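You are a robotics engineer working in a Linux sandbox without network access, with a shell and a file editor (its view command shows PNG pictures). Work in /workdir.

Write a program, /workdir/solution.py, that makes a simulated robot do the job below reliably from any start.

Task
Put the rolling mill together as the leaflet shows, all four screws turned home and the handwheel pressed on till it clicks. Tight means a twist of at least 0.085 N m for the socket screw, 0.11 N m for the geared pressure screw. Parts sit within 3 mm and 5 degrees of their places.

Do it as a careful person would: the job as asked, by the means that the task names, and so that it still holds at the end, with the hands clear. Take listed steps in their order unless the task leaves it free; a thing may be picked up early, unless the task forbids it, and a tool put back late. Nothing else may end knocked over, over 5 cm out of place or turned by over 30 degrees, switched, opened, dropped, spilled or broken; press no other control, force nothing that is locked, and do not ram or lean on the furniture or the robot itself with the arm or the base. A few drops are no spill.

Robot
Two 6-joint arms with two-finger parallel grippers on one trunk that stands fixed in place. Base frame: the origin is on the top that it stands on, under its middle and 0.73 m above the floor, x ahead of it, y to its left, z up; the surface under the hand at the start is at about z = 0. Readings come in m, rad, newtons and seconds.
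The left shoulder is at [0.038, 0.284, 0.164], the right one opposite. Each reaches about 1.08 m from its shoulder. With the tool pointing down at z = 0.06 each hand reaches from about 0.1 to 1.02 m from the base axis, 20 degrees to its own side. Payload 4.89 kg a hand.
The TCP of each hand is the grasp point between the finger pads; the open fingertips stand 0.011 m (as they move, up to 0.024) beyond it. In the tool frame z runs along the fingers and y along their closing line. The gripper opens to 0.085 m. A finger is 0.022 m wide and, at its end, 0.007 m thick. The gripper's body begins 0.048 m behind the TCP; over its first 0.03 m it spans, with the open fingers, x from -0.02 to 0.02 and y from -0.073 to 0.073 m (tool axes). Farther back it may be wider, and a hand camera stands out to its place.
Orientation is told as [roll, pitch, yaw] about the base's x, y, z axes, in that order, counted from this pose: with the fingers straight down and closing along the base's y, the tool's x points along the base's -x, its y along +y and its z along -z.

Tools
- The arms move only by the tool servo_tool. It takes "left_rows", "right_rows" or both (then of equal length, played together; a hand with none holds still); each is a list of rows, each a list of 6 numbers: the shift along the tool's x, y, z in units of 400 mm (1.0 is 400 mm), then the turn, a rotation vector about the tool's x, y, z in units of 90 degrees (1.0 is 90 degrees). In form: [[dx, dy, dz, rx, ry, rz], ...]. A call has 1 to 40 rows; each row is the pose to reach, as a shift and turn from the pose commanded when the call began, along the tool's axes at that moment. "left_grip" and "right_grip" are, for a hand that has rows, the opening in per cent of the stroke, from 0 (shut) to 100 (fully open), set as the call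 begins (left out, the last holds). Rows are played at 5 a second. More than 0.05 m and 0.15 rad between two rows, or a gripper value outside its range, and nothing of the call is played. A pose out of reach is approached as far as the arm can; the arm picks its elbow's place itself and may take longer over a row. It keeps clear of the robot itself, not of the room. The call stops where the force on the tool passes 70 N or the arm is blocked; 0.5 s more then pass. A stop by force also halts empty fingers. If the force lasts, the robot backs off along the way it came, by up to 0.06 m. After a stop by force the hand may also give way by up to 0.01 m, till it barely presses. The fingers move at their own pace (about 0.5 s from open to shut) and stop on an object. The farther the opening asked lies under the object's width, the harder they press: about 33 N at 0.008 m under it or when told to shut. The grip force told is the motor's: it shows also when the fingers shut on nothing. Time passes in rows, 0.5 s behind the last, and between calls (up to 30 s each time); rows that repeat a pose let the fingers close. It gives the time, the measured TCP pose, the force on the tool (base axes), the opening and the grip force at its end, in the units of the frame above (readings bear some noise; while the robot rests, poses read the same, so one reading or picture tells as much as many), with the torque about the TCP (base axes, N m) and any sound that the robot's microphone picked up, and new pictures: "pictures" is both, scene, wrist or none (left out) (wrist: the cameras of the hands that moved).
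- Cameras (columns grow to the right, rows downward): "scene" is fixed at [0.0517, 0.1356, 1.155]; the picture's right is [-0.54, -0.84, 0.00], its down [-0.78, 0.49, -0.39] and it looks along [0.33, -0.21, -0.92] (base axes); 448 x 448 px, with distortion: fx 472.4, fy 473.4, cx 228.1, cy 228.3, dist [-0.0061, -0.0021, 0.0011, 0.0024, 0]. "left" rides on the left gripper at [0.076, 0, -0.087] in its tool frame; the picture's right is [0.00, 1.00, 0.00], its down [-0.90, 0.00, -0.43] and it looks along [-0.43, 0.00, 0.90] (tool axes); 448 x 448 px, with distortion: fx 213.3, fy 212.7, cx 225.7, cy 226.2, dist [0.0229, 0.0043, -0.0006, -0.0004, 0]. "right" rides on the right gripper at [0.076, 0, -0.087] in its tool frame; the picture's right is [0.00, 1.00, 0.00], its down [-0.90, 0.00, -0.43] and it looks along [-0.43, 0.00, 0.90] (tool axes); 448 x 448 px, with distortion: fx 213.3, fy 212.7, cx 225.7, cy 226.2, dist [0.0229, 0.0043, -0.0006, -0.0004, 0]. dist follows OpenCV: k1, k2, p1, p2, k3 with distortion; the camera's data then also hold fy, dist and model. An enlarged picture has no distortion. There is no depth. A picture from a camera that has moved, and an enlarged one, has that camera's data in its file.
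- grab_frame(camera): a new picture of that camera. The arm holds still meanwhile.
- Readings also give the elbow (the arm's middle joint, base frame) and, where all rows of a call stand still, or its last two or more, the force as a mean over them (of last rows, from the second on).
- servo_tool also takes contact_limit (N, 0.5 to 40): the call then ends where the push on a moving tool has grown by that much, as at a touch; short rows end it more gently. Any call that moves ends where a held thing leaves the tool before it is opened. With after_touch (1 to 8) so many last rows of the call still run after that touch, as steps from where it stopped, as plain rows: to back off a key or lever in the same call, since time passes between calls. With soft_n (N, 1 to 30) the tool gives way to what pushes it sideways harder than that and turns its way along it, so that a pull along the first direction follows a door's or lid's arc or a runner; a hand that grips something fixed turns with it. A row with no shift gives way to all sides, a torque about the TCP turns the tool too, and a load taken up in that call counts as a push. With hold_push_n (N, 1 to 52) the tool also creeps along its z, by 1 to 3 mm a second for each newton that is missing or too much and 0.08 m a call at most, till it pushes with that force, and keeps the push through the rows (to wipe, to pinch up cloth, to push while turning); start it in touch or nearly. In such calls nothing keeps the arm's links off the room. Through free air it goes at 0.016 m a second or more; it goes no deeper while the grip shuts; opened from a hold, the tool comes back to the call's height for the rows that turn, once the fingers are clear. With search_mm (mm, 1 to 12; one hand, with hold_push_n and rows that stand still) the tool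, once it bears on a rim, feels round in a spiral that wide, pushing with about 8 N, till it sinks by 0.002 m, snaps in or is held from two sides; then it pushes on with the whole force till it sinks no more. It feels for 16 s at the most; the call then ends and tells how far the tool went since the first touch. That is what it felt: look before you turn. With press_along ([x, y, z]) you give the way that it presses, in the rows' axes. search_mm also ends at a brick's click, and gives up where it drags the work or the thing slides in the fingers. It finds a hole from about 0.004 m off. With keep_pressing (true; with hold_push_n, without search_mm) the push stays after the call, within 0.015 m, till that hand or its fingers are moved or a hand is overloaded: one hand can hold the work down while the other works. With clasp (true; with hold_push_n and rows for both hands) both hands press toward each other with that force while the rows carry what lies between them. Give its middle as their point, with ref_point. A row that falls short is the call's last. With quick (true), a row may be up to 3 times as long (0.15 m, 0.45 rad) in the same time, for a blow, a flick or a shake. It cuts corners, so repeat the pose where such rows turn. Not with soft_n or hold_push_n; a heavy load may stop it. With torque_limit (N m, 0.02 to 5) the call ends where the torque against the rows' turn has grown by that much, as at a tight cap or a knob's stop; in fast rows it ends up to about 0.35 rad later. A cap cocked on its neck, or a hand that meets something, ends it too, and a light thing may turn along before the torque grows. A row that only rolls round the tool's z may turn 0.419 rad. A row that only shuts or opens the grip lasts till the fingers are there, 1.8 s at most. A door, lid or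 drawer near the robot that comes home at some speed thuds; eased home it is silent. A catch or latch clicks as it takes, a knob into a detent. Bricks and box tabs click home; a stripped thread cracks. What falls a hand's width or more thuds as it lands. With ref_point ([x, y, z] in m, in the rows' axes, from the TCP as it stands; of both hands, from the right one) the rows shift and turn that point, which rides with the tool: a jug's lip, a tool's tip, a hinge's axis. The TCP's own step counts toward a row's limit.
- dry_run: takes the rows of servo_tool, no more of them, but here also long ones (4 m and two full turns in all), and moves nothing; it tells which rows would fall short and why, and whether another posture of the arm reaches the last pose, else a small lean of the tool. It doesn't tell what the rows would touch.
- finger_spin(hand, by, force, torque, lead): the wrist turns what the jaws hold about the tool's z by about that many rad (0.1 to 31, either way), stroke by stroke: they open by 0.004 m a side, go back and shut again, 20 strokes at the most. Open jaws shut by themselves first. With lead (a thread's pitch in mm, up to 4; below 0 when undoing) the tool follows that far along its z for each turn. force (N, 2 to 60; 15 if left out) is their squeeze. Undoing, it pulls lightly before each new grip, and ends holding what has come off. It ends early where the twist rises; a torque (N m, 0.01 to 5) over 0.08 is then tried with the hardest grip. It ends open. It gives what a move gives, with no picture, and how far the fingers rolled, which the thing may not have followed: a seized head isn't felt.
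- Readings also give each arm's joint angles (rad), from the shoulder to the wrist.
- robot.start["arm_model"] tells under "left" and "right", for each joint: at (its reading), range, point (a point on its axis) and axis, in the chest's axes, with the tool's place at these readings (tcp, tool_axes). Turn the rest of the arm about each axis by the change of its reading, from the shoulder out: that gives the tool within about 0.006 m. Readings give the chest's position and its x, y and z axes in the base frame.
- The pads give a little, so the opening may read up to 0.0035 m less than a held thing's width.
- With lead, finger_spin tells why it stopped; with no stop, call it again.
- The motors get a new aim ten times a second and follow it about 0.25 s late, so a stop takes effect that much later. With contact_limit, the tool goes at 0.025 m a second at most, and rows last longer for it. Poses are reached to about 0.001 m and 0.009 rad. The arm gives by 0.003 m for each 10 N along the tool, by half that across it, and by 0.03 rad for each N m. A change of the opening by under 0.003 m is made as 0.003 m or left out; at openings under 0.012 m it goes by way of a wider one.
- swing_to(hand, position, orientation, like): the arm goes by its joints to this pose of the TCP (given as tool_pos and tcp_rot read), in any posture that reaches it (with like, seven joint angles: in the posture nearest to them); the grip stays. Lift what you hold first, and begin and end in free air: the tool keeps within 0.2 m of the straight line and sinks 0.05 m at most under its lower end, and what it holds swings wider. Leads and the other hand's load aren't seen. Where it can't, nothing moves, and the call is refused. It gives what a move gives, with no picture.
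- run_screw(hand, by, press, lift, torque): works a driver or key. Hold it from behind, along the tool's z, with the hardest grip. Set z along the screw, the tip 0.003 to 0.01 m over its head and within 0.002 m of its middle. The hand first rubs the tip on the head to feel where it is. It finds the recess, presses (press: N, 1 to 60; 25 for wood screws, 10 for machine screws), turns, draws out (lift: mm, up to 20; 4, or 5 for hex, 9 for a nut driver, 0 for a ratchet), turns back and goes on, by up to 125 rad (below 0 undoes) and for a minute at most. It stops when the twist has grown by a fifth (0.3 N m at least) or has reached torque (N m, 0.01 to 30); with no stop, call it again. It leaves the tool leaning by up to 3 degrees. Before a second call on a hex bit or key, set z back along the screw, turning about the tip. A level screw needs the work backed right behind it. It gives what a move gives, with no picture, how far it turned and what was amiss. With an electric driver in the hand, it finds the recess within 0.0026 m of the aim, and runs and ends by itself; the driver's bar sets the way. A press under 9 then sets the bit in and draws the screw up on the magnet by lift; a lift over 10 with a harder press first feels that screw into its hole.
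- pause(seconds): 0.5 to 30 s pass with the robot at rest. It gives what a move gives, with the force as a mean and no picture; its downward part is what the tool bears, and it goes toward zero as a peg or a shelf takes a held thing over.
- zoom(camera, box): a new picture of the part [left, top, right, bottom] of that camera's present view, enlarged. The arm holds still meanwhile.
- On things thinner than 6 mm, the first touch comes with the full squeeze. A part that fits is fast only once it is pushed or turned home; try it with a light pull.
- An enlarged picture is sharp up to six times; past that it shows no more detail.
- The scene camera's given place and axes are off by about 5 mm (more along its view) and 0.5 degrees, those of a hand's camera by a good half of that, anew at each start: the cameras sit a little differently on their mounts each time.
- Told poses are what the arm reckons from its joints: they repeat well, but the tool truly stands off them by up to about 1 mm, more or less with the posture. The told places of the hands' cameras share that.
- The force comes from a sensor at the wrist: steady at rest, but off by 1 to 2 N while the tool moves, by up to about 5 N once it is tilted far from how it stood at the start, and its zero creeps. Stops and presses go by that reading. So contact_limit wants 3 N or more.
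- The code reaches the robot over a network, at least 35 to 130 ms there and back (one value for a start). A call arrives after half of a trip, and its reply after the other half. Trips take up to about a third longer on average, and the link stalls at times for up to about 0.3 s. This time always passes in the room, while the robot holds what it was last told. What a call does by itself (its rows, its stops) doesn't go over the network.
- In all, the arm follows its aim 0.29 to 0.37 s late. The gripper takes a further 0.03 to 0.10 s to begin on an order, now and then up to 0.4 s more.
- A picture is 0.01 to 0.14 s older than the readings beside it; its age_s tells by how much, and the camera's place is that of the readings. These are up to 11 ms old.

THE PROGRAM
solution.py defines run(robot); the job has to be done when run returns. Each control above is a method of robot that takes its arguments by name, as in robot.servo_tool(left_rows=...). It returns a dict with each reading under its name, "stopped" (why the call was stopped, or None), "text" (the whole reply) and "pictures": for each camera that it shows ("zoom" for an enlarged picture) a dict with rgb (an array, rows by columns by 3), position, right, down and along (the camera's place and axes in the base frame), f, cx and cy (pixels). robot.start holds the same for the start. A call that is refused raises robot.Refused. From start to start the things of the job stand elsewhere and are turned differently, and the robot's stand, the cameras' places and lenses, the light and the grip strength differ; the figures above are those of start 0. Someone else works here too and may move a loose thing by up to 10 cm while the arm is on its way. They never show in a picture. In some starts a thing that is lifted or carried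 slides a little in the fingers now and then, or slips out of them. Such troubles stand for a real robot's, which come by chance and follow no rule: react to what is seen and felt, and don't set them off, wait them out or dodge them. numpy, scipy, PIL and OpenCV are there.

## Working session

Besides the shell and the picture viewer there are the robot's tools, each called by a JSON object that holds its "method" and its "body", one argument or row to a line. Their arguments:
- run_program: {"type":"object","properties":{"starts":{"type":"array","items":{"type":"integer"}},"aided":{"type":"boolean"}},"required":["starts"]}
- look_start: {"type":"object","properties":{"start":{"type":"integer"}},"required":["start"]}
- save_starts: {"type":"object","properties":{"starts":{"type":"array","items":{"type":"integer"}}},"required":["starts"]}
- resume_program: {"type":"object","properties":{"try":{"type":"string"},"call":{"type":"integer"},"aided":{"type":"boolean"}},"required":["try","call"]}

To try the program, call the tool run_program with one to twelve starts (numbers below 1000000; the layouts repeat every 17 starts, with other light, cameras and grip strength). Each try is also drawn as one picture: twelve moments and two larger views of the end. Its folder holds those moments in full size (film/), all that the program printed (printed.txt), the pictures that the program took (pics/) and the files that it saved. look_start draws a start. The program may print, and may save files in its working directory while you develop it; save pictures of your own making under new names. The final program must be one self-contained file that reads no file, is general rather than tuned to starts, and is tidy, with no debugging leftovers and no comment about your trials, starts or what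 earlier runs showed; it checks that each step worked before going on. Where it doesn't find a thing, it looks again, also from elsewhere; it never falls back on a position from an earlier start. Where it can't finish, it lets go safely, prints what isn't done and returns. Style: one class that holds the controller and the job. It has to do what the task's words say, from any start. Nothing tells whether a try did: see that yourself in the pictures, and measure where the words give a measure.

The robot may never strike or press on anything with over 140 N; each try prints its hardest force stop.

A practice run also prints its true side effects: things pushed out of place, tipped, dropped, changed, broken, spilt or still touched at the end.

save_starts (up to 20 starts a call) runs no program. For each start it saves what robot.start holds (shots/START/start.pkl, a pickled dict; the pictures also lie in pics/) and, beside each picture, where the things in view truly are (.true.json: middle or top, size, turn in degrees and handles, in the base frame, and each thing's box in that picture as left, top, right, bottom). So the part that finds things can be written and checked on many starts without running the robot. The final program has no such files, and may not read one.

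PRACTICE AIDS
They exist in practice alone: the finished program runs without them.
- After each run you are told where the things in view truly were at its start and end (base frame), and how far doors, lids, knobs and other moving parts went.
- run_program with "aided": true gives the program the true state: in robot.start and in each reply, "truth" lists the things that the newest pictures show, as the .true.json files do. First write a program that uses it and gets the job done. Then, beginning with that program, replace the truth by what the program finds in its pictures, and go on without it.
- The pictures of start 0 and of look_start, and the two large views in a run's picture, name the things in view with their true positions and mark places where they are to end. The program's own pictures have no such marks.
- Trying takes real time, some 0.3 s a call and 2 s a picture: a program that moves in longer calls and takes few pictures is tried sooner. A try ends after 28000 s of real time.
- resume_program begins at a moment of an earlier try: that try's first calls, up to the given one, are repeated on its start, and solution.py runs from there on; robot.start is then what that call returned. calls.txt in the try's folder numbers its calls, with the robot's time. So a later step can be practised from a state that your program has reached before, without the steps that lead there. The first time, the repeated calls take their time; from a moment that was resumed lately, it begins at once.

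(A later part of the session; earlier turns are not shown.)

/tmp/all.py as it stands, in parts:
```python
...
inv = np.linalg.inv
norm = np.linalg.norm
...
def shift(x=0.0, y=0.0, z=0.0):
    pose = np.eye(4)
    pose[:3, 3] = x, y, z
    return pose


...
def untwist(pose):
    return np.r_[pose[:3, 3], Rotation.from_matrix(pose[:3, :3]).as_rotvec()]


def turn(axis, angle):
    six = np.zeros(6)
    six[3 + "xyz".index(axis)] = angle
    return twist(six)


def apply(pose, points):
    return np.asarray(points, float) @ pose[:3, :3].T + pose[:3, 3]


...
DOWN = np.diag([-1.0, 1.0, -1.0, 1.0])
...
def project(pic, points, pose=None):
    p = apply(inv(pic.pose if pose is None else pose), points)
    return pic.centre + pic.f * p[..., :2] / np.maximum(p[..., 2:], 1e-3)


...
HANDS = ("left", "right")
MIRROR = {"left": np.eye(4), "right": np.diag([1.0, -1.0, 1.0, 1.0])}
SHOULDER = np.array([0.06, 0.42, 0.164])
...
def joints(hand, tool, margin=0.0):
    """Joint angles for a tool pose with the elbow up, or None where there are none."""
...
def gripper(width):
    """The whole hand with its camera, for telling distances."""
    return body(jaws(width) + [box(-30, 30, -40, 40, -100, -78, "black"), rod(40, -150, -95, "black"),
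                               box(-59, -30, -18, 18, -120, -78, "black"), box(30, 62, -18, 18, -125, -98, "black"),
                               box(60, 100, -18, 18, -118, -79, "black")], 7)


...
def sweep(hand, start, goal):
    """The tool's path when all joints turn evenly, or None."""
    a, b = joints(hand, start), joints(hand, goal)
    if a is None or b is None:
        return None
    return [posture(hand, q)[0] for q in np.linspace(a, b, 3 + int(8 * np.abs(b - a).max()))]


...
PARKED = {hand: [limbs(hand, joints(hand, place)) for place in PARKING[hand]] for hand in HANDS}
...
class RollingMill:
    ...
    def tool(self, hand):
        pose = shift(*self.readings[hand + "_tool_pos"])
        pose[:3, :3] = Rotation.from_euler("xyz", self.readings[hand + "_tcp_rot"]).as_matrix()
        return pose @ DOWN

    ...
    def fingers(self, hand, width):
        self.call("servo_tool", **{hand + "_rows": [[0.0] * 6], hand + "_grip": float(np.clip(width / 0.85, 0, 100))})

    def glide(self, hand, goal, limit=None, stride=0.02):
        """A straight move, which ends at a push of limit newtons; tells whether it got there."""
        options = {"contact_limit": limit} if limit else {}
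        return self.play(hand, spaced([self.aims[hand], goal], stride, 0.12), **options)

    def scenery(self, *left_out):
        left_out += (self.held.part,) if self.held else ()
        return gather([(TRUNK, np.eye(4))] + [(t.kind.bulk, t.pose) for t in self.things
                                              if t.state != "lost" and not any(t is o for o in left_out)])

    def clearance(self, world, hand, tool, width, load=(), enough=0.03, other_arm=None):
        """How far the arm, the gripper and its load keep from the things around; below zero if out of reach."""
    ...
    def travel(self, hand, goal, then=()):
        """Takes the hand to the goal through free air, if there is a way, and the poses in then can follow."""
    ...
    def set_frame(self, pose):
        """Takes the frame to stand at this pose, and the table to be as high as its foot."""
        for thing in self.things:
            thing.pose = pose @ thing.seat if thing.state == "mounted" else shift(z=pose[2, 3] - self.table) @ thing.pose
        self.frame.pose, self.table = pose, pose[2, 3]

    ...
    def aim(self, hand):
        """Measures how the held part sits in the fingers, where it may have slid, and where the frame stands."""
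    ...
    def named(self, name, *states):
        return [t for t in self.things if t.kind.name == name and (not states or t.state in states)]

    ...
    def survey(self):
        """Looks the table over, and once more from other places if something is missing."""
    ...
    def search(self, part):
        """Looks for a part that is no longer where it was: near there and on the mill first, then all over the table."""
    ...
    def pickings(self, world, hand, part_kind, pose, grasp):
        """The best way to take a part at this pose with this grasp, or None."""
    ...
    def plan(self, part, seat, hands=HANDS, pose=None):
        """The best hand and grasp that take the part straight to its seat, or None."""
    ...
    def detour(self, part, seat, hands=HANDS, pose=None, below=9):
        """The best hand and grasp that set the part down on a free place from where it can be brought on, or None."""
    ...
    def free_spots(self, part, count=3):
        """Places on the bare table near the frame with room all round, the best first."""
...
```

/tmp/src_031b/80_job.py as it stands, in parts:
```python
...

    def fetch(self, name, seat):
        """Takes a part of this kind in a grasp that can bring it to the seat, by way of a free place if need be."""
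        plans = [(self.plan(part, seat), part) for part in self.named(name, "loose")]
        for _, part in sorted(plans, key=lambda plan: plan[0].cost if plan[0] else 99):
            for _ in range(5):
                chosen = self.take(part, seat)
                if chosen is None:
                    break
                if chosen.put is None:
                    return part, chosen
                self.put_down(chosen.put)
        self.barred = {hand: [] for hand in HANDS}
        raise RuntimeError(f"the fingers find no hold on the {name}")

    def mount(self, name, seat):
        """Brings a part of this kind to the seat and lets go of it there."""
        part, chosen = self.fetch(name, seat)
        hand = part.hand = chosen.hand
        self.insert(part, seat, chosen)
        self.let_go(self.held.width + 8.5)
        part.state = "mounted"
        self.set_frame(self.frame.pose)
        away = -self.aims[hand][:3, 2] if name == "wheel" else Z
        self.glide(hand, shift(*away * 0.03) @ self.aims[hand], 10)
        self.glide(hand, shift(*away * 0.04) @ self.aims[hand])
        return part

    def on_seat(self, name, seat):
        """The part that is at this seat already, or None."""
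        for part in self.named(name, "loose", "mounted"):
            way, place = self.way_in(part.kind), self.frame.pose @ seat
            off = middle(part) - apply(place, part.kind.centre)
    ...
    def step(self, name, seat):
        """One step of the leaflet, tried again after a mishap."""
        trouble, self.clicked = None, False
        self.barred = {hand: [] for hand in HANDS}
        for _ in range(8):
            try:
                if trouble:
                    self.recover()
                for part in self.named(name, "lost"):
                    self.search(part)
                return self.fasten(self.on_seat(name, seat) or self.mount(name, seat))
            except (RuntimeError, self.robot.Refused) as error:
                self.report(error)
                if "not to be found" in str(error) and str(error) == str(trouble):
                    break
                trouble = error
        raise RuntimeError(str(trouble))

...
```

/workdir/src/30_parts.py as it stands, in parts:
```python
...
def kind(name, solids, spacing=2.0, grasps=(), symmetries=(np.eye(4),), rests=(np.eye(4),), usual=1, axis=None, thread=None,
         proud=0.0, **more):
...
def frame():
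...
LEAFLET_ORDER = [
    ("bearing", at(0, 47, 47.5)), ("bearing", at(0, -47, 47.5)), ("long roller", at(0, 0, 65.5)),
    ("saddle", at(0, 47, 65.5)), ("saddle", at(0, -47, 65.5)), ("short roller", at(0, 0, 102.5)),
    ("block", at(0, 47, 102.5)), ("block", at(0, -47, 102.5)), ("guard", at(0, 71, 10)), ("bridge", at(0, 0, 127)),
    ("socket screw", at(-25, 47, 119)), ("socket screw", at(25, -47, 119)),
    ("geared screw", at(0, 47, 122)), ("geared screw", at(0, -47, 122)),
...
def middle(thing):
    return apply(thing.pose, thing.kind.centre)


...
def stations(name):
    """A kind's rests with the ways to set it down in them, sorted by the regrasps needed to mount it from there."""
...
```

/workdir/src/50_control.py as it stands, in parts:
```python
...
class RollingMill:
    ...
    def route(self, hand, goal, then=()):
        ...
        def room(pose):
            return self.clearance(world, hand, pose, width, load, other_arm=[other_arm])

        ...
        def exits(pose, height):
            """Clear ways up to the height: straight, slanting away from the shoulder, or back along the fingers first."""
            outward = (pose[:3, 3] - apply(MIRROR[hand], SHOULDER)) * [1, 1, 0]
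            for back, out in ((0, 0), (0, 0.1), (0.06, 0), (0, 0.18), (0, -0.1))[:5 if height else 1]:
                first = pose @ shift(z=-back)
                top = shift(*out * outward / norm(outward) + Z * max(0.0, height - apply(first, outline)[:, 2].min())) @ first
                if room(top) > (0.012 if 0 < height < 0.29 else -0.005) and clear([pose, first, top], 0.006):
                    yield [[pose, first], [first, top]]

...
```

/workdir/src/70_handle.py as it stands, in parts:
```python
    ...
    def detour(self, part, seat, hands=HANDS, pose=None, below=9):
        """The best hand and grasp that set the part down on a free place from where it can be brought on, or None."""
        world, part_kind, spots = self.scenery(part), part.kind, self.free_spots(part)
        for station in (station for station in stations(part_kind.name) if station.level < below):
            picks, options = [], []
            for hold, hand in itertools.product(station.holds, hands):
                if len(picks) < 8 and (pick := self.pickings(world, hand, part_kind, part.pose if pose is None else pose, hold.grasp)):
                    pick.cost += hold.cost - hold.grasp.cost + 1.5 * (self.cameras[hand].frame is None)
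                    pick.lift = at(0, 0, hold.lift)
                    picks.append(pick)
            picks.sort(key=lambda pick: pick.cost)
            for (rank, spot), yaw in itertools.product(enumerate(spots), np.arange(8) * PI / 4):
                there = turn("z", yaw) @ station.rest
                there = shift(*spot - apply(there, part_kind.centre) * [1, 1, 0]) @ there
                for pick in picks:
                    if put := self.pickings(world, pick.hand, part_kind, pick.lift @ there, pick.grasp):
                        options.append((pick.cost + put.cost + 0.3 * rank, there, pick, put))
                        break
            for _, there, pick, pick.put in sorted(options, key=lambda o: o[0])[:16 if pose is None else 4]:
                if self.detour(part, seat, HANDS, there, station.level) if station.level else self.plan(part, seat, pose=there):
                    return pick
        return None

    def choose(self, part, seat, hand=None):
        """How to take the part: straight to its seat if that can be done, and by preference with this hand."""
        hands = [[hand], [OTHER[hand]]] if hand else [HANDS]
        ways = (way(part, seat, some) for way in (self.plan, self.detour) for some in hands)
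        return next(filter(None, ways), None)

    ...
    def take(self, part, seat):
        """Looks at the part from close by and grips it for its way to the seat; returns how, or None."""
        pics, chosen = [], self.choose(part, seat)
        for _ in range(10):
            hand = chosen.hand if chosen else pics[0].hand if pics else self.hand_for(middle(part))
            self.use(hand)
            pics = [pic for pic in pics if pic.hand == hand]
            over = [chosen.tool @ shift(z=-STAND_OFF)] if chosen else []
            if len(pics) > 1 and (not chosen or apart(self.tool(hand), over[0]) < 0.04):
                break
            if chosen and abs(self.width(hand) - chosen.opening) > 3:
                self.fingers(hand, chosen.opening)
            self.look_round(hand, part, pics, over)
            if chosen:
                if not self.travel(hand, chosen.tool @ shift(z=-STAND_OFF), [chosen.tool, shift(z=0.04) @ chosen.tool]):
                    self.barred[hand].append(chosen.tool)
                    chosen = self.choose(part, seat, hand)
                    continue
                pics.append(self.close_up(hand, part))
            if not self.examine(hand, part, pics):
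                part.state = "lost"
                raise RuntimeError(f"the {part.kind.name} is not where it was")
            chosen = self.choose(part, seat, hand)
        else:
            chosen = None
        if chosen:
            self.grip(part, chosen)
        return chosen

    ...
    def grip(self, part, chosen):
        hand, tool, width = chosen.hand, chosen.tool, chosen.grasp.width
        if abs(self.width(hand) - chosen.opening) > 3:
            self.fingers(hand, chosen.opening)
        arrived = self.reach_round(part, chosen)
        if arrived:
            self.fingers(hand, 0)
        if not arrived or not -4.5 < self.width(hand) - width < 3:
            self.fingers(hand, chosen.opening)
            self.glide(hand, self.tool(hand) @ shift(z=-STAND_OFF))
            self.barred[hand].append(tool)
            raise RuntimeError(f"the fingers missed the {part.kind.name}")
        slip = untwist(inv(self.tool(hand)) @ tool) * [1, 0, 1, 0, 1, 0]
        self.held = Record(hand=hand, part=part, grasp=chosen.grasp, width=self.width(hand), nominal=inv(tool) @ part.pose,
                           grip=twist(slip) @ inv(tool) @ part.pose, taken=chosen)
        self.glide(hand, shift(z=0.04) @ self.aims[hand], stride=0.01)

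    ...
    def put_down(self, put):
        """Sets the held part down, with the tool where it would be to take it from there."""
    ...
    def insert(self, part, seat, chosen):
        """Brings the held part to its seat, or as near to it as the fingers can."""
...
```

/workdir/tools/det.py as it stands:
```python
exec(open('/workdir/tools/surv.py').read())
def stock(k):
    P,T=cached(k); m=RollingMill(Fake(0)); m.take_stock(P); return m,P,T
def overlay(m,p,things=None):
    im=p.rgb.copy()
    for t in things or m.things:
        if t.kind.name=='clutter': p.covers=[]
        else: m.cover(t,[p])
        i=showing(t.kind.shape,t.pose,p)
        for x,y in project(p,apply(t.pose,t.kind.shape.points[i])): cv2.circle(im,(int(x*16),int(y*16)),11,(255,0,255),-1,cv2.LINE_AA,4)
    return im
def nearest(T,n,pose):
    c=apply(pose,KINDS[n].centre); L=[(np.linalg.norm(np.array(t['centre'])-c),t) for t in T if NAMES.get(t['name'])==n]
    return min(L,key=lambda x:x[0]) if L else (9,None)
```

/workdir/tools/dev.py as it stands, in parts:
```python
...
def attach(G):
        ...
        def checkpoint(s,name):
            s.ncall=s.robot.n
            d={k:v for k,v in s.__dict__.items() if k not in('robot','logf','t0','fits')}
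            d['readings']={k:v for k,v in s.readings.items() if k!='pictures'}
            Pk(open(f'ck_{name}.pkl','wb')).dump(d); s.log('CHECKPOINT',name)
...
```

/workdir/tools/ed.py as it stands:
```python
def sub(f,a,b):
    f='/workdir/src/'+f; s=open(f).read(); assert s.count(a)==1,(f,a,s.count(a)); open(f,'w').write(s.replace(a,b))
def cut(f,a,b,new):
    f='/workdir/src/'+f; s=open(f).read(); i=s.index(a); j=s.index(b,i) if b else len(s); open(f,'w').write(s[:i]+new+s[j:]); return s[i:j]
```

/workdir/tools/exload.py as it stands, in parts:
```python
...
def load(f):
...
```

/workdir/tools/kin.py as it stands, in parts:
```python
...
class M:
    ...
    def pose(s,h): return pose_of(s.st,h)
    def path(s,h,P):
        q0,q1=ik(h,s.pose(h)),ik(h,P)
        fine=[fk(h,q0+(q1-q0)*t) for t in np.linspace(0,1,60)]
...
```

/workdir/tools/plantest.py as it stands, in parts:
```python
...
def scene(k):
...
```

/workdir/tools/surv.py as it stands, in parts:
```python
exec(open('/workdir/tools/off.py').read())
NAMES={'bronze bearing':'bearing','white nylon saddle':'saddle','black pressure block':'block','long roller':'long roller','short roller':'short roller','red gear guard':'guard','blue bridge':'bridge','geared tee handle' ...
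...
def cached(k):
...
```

```bash
cd /workdir && cat tools/crop.py; time python tools/why.py 1:soc:458:-612 3:bea:680:253 4:soc:514:-402 4:soc:487:-397 5:blo:264:-259 13:sad:644:158
```

```text
exec(open('/workdir/tools/det.py').read())
# crop.py k:name[:index] ...
rows=[]
for a in sys.argv[1:]:
    k,n,*ix=a.split(':'); P,T=cached(int(k))
    L=[t for t in T if NAMES.get(t['name'],'').startswith(n)]
    for t in ([L[int(ix[0])]] if ix else L):
        c=np.array(t['centre']); ims=[]
        for i in sorted(range(len(P)),key=lambda i:norm(P[i].pose[:3,3]-c))[:3]:
            im=np.array(Image.open(f'/tmp/ov{k}_{i}.jpg')); x,y=project(P[i],c); h=int(os.environ.get("H",45))
            im=cv2.warpAffine(im,np.float32([[90/h,0,(h-x)*90/h],[0,90/h,(h-y)*90/h]]),(180,180),flags=cv2.INTER_CUBIC); ims.append(im)
        cv2.putText(ims[0],f"{k} {(c*1000).round().astype(int).tolist()} t{t['tilt']}",(2,12),0,0.42,(255,255,0),1,cv2.LINE_AA)
        rows.append(np.hstack(ims))
while len(rows)%3: rows.append(rows[0]*0)
Image.fromarray(np.vstack([np.hstack(rows[i:i+3]) for i in range(0,len(rows),3)])).save('/workdir/v/a.png')
1:soc:458:-612 262 yaw -119 [('board', 179), ('block', 24), ('wheel', 24), ('bridge', 15)]
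    (np.float64(-0.7), 'board', 'r', [-0.13, -0.23, -0.96], 10)
    (np.float64(-0.7), 'board', 'r', [-0.13, -0.23, -0.96], 10)
    (np.float64(-1.3), 'board', 'r', [-0.0, -0.0, -1.0], 6)
3:bea:680:253 184 yaw 167 [('leaflet', 103), ('arm-leaflet', 56), ('arm-wall', 10), ('ik', 10)]
    (np.float64(0.5), 'wall', 'l', [0.0, 0.0, -1.0], 34)
    (np.float64(0.5), 'wall', 'l', [0.0, 0.0, -1.0], 34)
    (np.float64(0.5), 'wall', 'l', [0.0, 0.0, -1.0], 34)
4:soc:514:-402 301 yaw -9 [('board', 270), ('wheel', 16), ('leaflet', 8), ('bridge', 2)]
    (np.float64(0.6), 'board', 'l', [-0.03, -0.26, -0.97], 10)
    (np.float64(0.5), 'board', 'r', [-0.03, -0.26, -0.97], 10)
    (np.float64(0.5), 'board', 'r', [-0.03, -0.26, -0.97], 10)
4:soc:487:-397 299 yaw 163 [('board', 275), ('wheel', 13), ('ik', 4), ('leaflet', 3)]
    (np.float64(0.6), 'board', 'r', [-0.08, -0.24, -0.97], 10)
    (np.float64(0.6), 'board', 'l', [-0.08, -0.24, -0.97], 10)
    (np.float64(0.5), 'board', 'r', [-0.08, -0.24, -0.97], 10)
5:blo:264:-259 218 yaw 84 [('guard', 154), ('arm-short roller', 14), ('short roller', 13), ('table', 10)]
    (np.float64(9.9), 'guard', 'l', [0.03, 0.26, -0.97], 31)
    (np.float64(9.9), 'guard', 'l', [0.03, 0.26, -0.97], 31)
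    (np.float64(9.8), 'guard', 'l', [0.03, 0.26, -0.97], 31)
13:sad:644:158 704 yaw 138 [('leaflet', 284), ('guard', 156), ('arm-wall', 144), ('ik', 72)]
    (np.float64(-6.5), 'guard', 'r', [0.0, 0.0, -1.0], 34)
    (np.float64(-6.5), 'guard', 'r', [0.0, 0.0, -1.0], 34)
    (np.float64(-6.5), 'guard', 'r', [0.0, 0.0, -1.0], 34)
real	0m22.510s
user	0m22.440s
sys	0m0.196s
```

```bash
cd /workdir && ls /tmp/ov*_0.jpg | wc -l; cat > tools/spot.py <<'E'
exec(open('/workdir/tools/det.py').read())
# spot.py k:x:y ...   raw crops of the survey pictures round a place
rows=[]
for a in sys.argv[1:]:
    k,x,y,*h=a.split(':'); P,T=cached(int(k)); c=np.array([float(x),float(y),8])/1000; ims=[]; h=int(h[0]) if h else 70
    for p in sorted(P,key=lambda p:norm(p.pose[:3,3]-c))[:2]:
        u,v=project(p,c); s=160/h
        ims.append(cv2.warpAffine(p.rgb,np.float32([[s,0,(h-u)*s],[0,s,(h-v)*s]]),(320,320),flags=cv2.INTER_CUBIC))
    cv2.putText(ims[0],a,(2,14),0,0.5,(255,255,0),1,cv2.LINE_AA); rows.append(np.hstack(ims))
while len(rows)%2: rows.append(rows[0]*0)
Image.fromarray(np.vstack([np.hstack(rows[i:i+2]) for i in range(0,len(rows),2)])).save('/tmp/m.png')
E
python tools/spot.py 1:458:-612 4:500:-400 3:680:253:150 5:264:-259:150 13:644:158:150 14:200:-269:250
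```

```text
17
```

View /tmp/m.png

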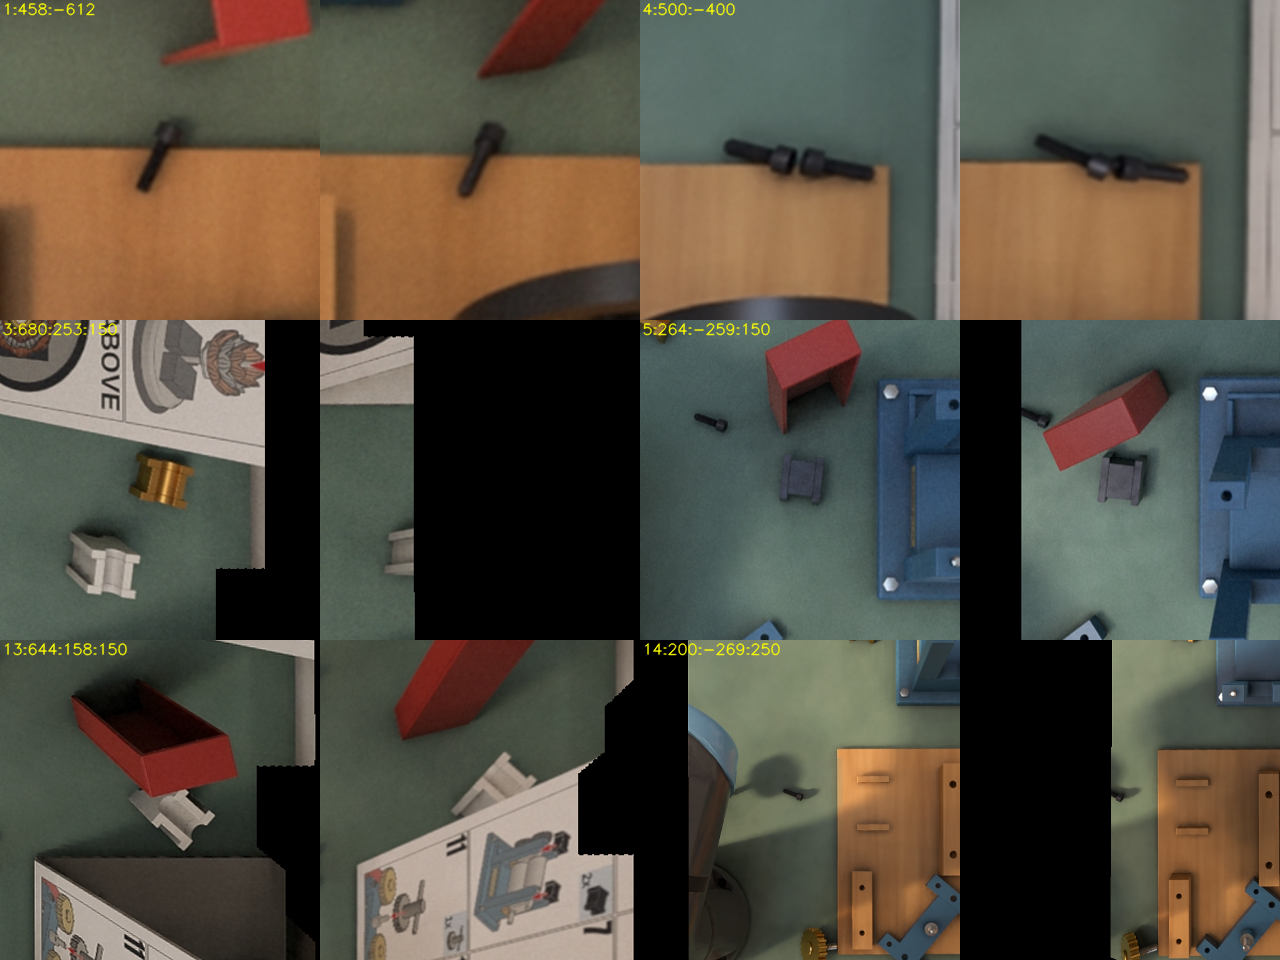

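```bash
cd /workdir && python - <<'E'
exec(open('/workdir/tools/det.py').read())
for k in range(17):
    L,wall,bare,outline=pickle.load(open(f'/tmp/st{k}.pkl','rb')); T=pickle.load(open(f'/tmp/sv{k}.pkl','rb'))[1]
    far=max(T,key=lambda t:t['centre'][0])
    print(k,round(wall,3),np.round(outline,3).tolist(),[(t['name'][:9],t['centre'],t['size']) for t in T if t['name'] not in NAMES and k in(3,)])
E
ls shots/3/pics
```

```text
0 0.743 [[0.057, 0.879], [0.057, -0.498], [0.753, -0.498], [0.753, 0.879]] []
1 0.734 [[0.055, -0.902], [0.744, -0.905], [0.749, 0.48], [0.061, 0.483]] []
2 0.737 [[0.057, -0.504], [0.747, -0.504], [0.747, 0.876], [0.057, 0.876]] []
3 0.743 [[0.057, -0.507], [0.753, -0.507], [0.753, 0.885], [0.057, 0.885]] [('lotus lea', [0.617, 0.52, 0.133], [0.42, 0.193, 0.265]), ('yellow he', [0.477, -0.425, 0.064], [0.056, 0.016, 0.111]), ('rolling m', [0.642, -0.1, 0.133], [0.42, 0.193, 0.265]), ('pearl thu', [0.298, 0.48, 0.121], [0.019, 0.019, 0.022])]
4 0.738 [[0.055, -0.697], [0.748, -0.7], [0.753, 0.681], [0.06, 0.684]] []
5 0.737 [[0.057, -0.702], [0.747, -0.702], [0.747, 0.681], [0.057, 0.681]] []
6 0.743 [[0.06, -0.804], [0.753, -0.804], [0.753, 0.582], [0.06, 0.582]] []
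7 0.732 [[0.053, 0.88], [0.058, -0.503], [0.747, -0.501], [0.742, 0.883]] []
8 0.74 [[0.057, 0.879], [0.057, -0.507], [0.75, -0.507], [0.75, 0.879]] []
9 0.734 [[0.057, 0.879], [0.057, -0.501], [0.744, -0.501], [0.744, 0.879]] []
10 0.74 [[0.055, -0.798], [0.75, -0.8], [0.753, 0.582], [0.058, 0.583]] []
11 0.736 [[0.055, 0.833], [0.06, -0.553], [0.751, -0.551], [0.746, 0.835]] []
12 0.734 [[0.054, -0.498], [0.744, -0.498], [0.744, 0.876], [0.054, 0.876]] []
13 0.74 [[0.057, -0.498], [0.75, -0.498], [0.75, 0.885], [0.057, 0.885]] []
14 0.734 [[0.053, 0.871], [0.059, -0.504], [0.75, -0.501], [0.744, 0.874]] []
15 0.737 [[0.057, 0.882], [0.057, -0.495], [0.747, -0.495], [0.747, 0.882]] []
16 0.737 [[0.06, -0.51], [0.747, -0.51], [0.747, 0.873], [0.06, 0.873]] []
000_left.json
000_left.png
000_left.true.json
000_right.json
000_right.png
000_right.true.json
000_scene.json
000_scene.png
000_scene.true.json
```

View /workdir/shots/3/pics/000_left.png

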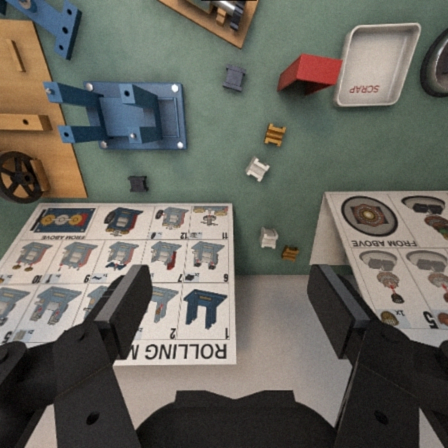

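```bash
cd /workdir && cat > /tmp/t.py <<'E'
__name__='x'; exec(open('/workdir/tools/plantest.py').read())
m,T=scene(5); part=min(m.named('block'),key=lambda t:norm(middle(t)[:2]-[.264,-.259]))
for name,seat in LEAFLET_ORDER[:7]:
    p=[t for t in m.named(name,'loose') if t is not part][0]; p.state,p.seat='mounted',seat
m.set_frame(m.frame.pose); seat=LEAFLET_ORDER[7][1]; w=m.scenery(part)
print('plan',m.plan(part,seat)); print(m.free_spots(part),part.pose.round(2))
S=stations('block')[0]
for hold in S.holds:
    for h in HANDS:
        p=m.pickings(w,h,part.kind,part.pose,hold.grasp)
        if p: print(h,round(hold.cost,2),hold.lift,round(p.cost,2),p.tool[:3,2].round(2),p.opening)
d=m.detour(part,seat); print(d and d.cost)
E
python /tmp/t.py | head -30; grep -A12 "STEP block" /tmp/off/5/log.txt | tail -14 | cut -c1-150;  grep -A22 "STEP geared" /tmp/off/14/log.txt | head -24 | cut -c1-150
```

```text
plan None
[array([ 0.46, -0.1 ,  0.  ]), array([ 0.46, -0.02,  0.  ]), array([0.52, 0.02, 0.  ])] [[ 0.1  -0.99  0.    0.26]
 [ 0.99  0.1   0.   -0.26]
 [ 0.    0.    1.    0.  ]
 [ 0.    0.    0.    1.  ]]
None
--
[193 t203 r5] STEP block
[195 t204 r7]  travel right [ 293.46 -258.79  141.7 ] True err [-0. -0. -0. -0.  0. -0.]
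[200 t210 r8]  travel right [ 249.94 -283.92  141.7 ] True err [ 0. -0. -0. -0.  0. -0.]
[202 t210 r10] STEP guard
[203 t211 r10]  call servo_tool right {'right_grip': 87.05882352941177} w74.0 g0 F [0 0 0] T [0 0 0] {}
[205 t214 r11]  travel right [ 218.57 -167.82  200.98] True err [ 0.  0. -0. -0.  0.  0.]
[209 t217 r11]  travel right [ 270.7  -197.93  215.36] True err [-0. -0.  0.  0.  0.  0.]
[211 t217 r11] grip guard right cost 0.31 open 74 tool z [ 0.  0. -1.] at [ 270.7  -197.93  115.36]
[212 t218 r11]  glide 40.0 None True err [-0.  0.  0.  0.  0.  0.] F [0 0 0]
[213 t219 r11]  glide 56.0 6 True err [-0.  0.  0.  0.  0.  0.] F [0 0 0]
[214 t221 r11]  glide 4.0 6 True err [-0.  0.  0.  0.  0.  0.] F [0 0 0]
[215 t221 r11]  call servo_tool right {'right_grip': 0.0} w54.0 g0 F [0 0 0] T [0 0 0] {}
[216 t223 r11]  glide 40.0 None True err [ 0. -0.  0.  0.  0.  0.] F [0 0 0]
[426 t488 r25] STEP geared screw
[427 t489 r28]  call servo_tool left {'left_grip': 76.47058823529412} w65.0 g0 F [0 0 0] T [0 0 0] {}
[430 t497 r28]  travel left [  95.65 -257.48  158.98] True err [ 0.  0.  0. -0.  0. -0.]
[433 t499 r28]  travel left [  89. -269.  151.] True err [-0.  0.  0. -0. -0. -0.]
[434 t499 r30] grip geared screw left cost 0.42 open 65 tool z [ 0.  0. -1.] at [  89. -269.   51.]
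[435 t500 r30]  glide 40.0 None True err [-0.  0.  0. -0.  0. -0.] F [0 0 0]
[436 t502 r30]  glide 56.0 6 True err [-0.  0.  0. -0.  0. -0.] F [0 0 0]
[437 t503 r30]  glide 4.0 6 True err [-0.  0.  0. -0.  0. -0.] F [0 0 0]
[438 t504 r30]  call servo_tool left {'left_grip': 0.0} w45.0 g0 F [0 0 0] T [0 0 0] {}
[439 t505 r30]  glide 40.0 None True err [-0.  0.  0. -0.  0. -0.] F [0 0 0]
[439 t505 r30]  travel left [377.3  -31.46 205.  ] False err 
[439 t505 r30] STEP geared screw
[440 t506 r35]  call servo_tool right {'right_grip': 76.47058823529412} w65.0 g0 F [0 0 0] T [0 0 0] {}
[443 t514 r36]  travel left [380. 600. 450.] True err [ 0. -0. -0. -0. -0.  0.]
[445 t518 r36]  travel right [ 229.01 -441.24  153.71] True err [ 0.  0. -0. -0. -0. -0.]
[450 t524 r36]  travel right [ 276.35 -489.55  118.94] True err [ 0.  0. -0.  0. -0. -0.]
[452 t524 r39] grip geared screw right cost 2.55 open 65 tool z [-0.5   0.31 -0.81] at [ 226.32 -458.97   37.93]
[453 t525 r39]  glide 40.0 None True err [-0. -0.  0.  0. -0. -0.] F [0 0 0]
[454 t526 r39]  glide 56.0 6 True err [-0.  0.  0.  0. -0. -0.] F [0 0 0]
[455 t527 r39]  glide 4.0 6 True err [-0.  0.  0.  0. -0. -0.] F [0 0 0]
[456 t528 r39]  call servo_tool right {'right_grip': 0.0} w45.0 g0 F [0 0 0] T [0 0 0] {}
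[457 t530 r39]  glide 40.0 None True err [-0. -0.  0.  0. -0. -0.] F [0 0 0]
[457 t530 r39] put down [218.63 -99.83  38.45] z [-0.39 -0.39 -0.84]
[459 t534 r39]  travel right [218.63 -99.83  78.45] True err [ 0. -0.  0.  0. -0.  0.]
```

```bash
cd /workdir && cat > /tmp/t.py <<'E'
__name__='x'; exec(open('/workdir/tools/plantest.py').read())
m,T=scene(14); part=min(m.named('geared screw'),key=lambda t:norm(middle(t)[:2]-[.089,-.269]))
for name,seat in LEAFLET_ORDER[:12]:
    p=[t for t in m.named(name,'loose') if t is not part][0]; p.state,p.seat='mounted',seat
m.set_frame(m.frame.pose); seat=LEAFLET_ORDER[12][1]; w=m.scenery(part)
print([ (t['name'],t['centre'],t['tilt']) for t in T if 'geared' in t['name']])
c=m.plan(part,seat); print(c.hand,c.tool.round(2),joints(c.hand,c.tool))
load=[(part.kind.bulk,inv(c.tool)@part.pose)]
for o in range(3):
  print([round(m.clearance(w,c.hand,shift(z=z)@c.tool,45,load,other_arm=[PARKED['right'][o]])*1000) for z in np.arange(0.04,0.32,0.03)])
top=shift(z=0.21)@c.tool; g=shift(z=0.1)@c.place.tool
print(joints(c.hand,top),joints(c.hand,g))
for o in range(3): print([round(m.clearance(w,c.hand,p,45,load,other_arm=[PARKED['right'][o]])*1000) for p in sweep(c.hand,top,g)])
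E
python /tmp/t.py | head -30;  grep -B6 "STEP geared" /tmp/off/14/log.txt | head -7 | cut -c1-150
```

```text
[('geared tee handle', [0.489, -0.11, 0.021], 0), ('geared pressure screw', [0.089, -0.269, 0.021], 0), ('geared pressure screw', [0.229, -0.454, 0.014], 57)]
left [[-0.09  1.    0.    0.09]
 [ 1.    0.09  0.   -0.27]
 [ 0.    0.   -1.    0.05]
 [ 0.    0.    0.    1.  ]] [ 1.33  0.63  1.53  2.15  1.57 -0.15]
[-89, -93, -101, -108, -108, -109, -111, -111, -120, -120]
[16, 12, 9, 3, -5, -30, -51, -64, -66, -65]
[20, 18, 23, 17, -8, -31, -49, -58, -58, -58]
[ 1.33  0.46  1.22  1.68  1.57 -0.15] [ 0.71  0.12  1.64  1.75  1.57 -0.07]
[-109, -83, -44, 15, 30, 30, 30]
[-44, -29, -4, 30, 30, 30, 30]
[-44, -35, 15, 30, 30, 30, 30]
[419 t481 r25]  roll 5.00 {'torque_limit': 0.1} False went 3.27 F [0 0 0] Tz 0.000
[420 t482 r25]  call servo_tool left {'left_grip': 18.823529411764707} w16.0 g0 F [0 0 0] T [0 0 0] {}
[422 t486 r25]  call servo_tool left {'left_grip': 0.0} w10.0 g0 F [0 0 0] T [0 0 0] {}
[423 t487 r25]  call servo_tool left {'left_grip': 18.823529411764707} w16.0 g0 F [0 0 0] T [0 0 0] {}
[424 t488 r25]  glide 45.0 None True err [ 0. -0.  0. -0.  0. -0.] F [0 0 0]
[426 t488 r25] height socket screw [0.  0.7] 
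[426 t488 r25] STEP geared screw
```

```bash
cd /workdir && cat > /tmp/e4.py <<'E'
import sys; sys.path.insert(0,'/workdir/tools')
from ed import *
cut('50_control.py','''            """Clear ways up to the height''','''                if room(top) >''','''            """Clear ways up to the height: straight, slanting, or back along the fingers first."""
            outward = (pose[:3, 3] - apply(MIRROR[hand], SHOULDER)) * [1, 1, 0]
            ways = [(0, 0, 0), (0, 0.1, 0), (0.06, 0, 0), (0, 0.18, 0), (0, -0.1, 0), (0, 0, 0.2)]
            for back, out, ahead in ways if height else ways[:1]:
                first = pose @ shift(z=-back)
                rise = max(0.0, height - apply(first, outline)[:, 2].min())
                top = shift(*out * outward / norm(outward) + [ahead, 0, rise]) @ first
''')
sub('70_handle.py','''                if self.detour(part, seat, HANDS, there, station.level) if station.level else self.plan(part, seat, pose=there):
''','''                if seat is None or (self.detour(part, seat, HANDS, there, station.level) if station.level
                                    else self.plan(part, seat, pose=there)):
''')
sub('70_handle.py','''        """How to take the part: straight to its seat if that can be done, and by preference with this hand."""''','''        """How to take the part: straight to its seat if it has one and that can be done, by preference with this hand."""''')
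sub('70_handle.py','''for way in (self.plan, self.detour) for some in hands)''','''for way in (self.plan, self.detour)[seat is None:] for some in hands)''')
cut('80_job.py','    def fetch(self','    def mount(self','''    def fetch(self, name, seat):
        """Takes a part of this kind in a grasp that can bring it to the seat, by way of a free place if need be."""
        plans = [(self.plan(part, seat), part) for part in self.named(name, "loose")]
        parts = [part for _, part in sorted(plans, key=lambda plan: plan[0].cost if plan[0] else 99)]
        for freeing, part in itertools.product((False, True), parts):
            for _ in range(5):
                chosen = self.take(part, seat)
                if chosen and chosen.put is None:
                    return part, chosen
                if chosen:
                    self.put_down(chosen.put)
                elif not (freeing and self.clear_round(part, seat)):
                    break
        self.barred = {hand: [] for hand in HANDS}
        raise RuntimeError(f"the fingers find no hold on the {name}")

    def clear_round(self, part, seat):
        """Moves a loose neighbour that keeps the fingers from the part to a free place; tells whether there was one."""
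        near = [t for t in self.things if t is not part and t.state == "loose" and t.kind.axis != "y"
                and norm(middle(t) - middle(part)) < t.kind.radius + 0.12]
        near.sort(key=lambda t: norm((middle(t) - middle(part))[:2]) - t.kind.radius)
        everything = self.things
        for count, other in enumerate(near[:3], 1):
            self.things = [t for t in everything if not any(t is gone for gone in near[:count])]
            helps, self.things = self.choose(part, seat), everything
            if helps and (chosen := self.take(other, None)):
                self.put_down(chosen.put)
                return True
        return False

''')
sub('80_job.py','''                for part in self.named(name, "lost"):
                    self.search(part)
''','''                for part in [t for t in self.things if t.state == "lost" and (t.kind.name == name or t.pose is not None and trouble)]:
                    self.search(part)
''') if False else None
E
python /tmp/e4.py; time bash tools/mock2.sh 5 13 14 3
```

```text
3 41s t707 bea:r bea:<the fingers find no hold on the bearing>[680, 253, 9] lon:r sad:r sad:r sho:r blo:r blo:r gua:l bri:l*l soc:l*l soc:l*l gea:l gea:r tee:l whe:r
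5 60s t730 bea:r bea:r lon:r sad:r sad:r sho:r blo:r blo:r*r gua:r bri:r*r soc:r soc:r*r gea:r gea:r tee:r*r whe:r
13 109s t776 bea:l bea:l*l lon:l sad:l sad:l*l*l sho:l blo:l blo:l gua:l bri:l*l soc:l*r soc:r*r gea:r gea:l tee:r whe:r
14 43s t740 bea:r bea:r*r lon:r sad:r sad:r sho:r blo:r blo:r gua:r bri:r soc:l soc:l*l gea:l gea:r*l tee:r whe:r
real	2m30.952s
user	4m12.189s
sys	0m1.527s
```

```bash
cd /workdir && cat > /tmp/e5.py <<'E'
import sys; sys.path.insert(0,'/workdir/tools')
from ed import *
sub('80_job.py','''                for part in self.named(name, "lost"):
                    self.search(part)
''','''                for part in self.things:
                    if part.state == "lost" and (part.kind.name == name or part.hand):
                        self.search(part)
''')
sub('80_job.py','''        hand = part.hand = chosen.hand
''','''        hand = chosen.hand
''')
sub('70_handle.py','''        slip = untwist(''','''        part.hand, slip = hand, untwist(''')
E
python /tmp/e5.py
cat > foot/sock.py <<'E'


def run(robot):
    import sys, traceback, json
    sys.path.insert(0, '/workdir/tools')
    import dev
    m = dev.attach(globals())(robot)
    ok = 0
    try:
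        m.survey(); m.next = 0; m.checkpoint('0')
        def fake(name, seat):
            part, chosen = m.fetch(name, seat)
            m.log('FETCHED')
            m.aim(chosen.hand) if False else None
            m.put_down(chosen); part.state = 'fixed'
            return part
        m.mount = fake; m.fasten = lambda p: None; m.on_seat = lambda *a: None
        for k in (10, 11):
            m.log('STEP', k)
            m.step(*LEAFLET_ORDER[k]); ok += 1
    except Exception as e:
        traceback.print_exc(file=m.logf); print('failed', str(e)[:80])
    print('fetched', ok, 'troubles', getattr(m, 'troubles', 0))
    try:
        hand = 'left' if m.frame.pose[1, 3] > -0.3 else 'right'
        m.fingers(hand, 0)
        P = shift(0.66, 0.2 * MIRROR[hand][1, 1], 0.36) @ turn('y', -1.1) @ DOWN
        if m.travel(hand, P):
            r = m.glide(hand, shift(0.16) @ P, 3)
            tip = apply(m.tool(hand), gripper(0).points)[:, 0].max()
            m.log('WALL', r, tip, m.wall + 0.01, m.frame.pose[0, 3]); print('wall', r, round(tip, 4), round(m.wall + 0.01, 4))
            m.glide(hand, P)
    except Exception as e:
        traceback.print_exc(file=m.logf)
E
./build.sh foot/sock.py
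```

```text
(no output)
```

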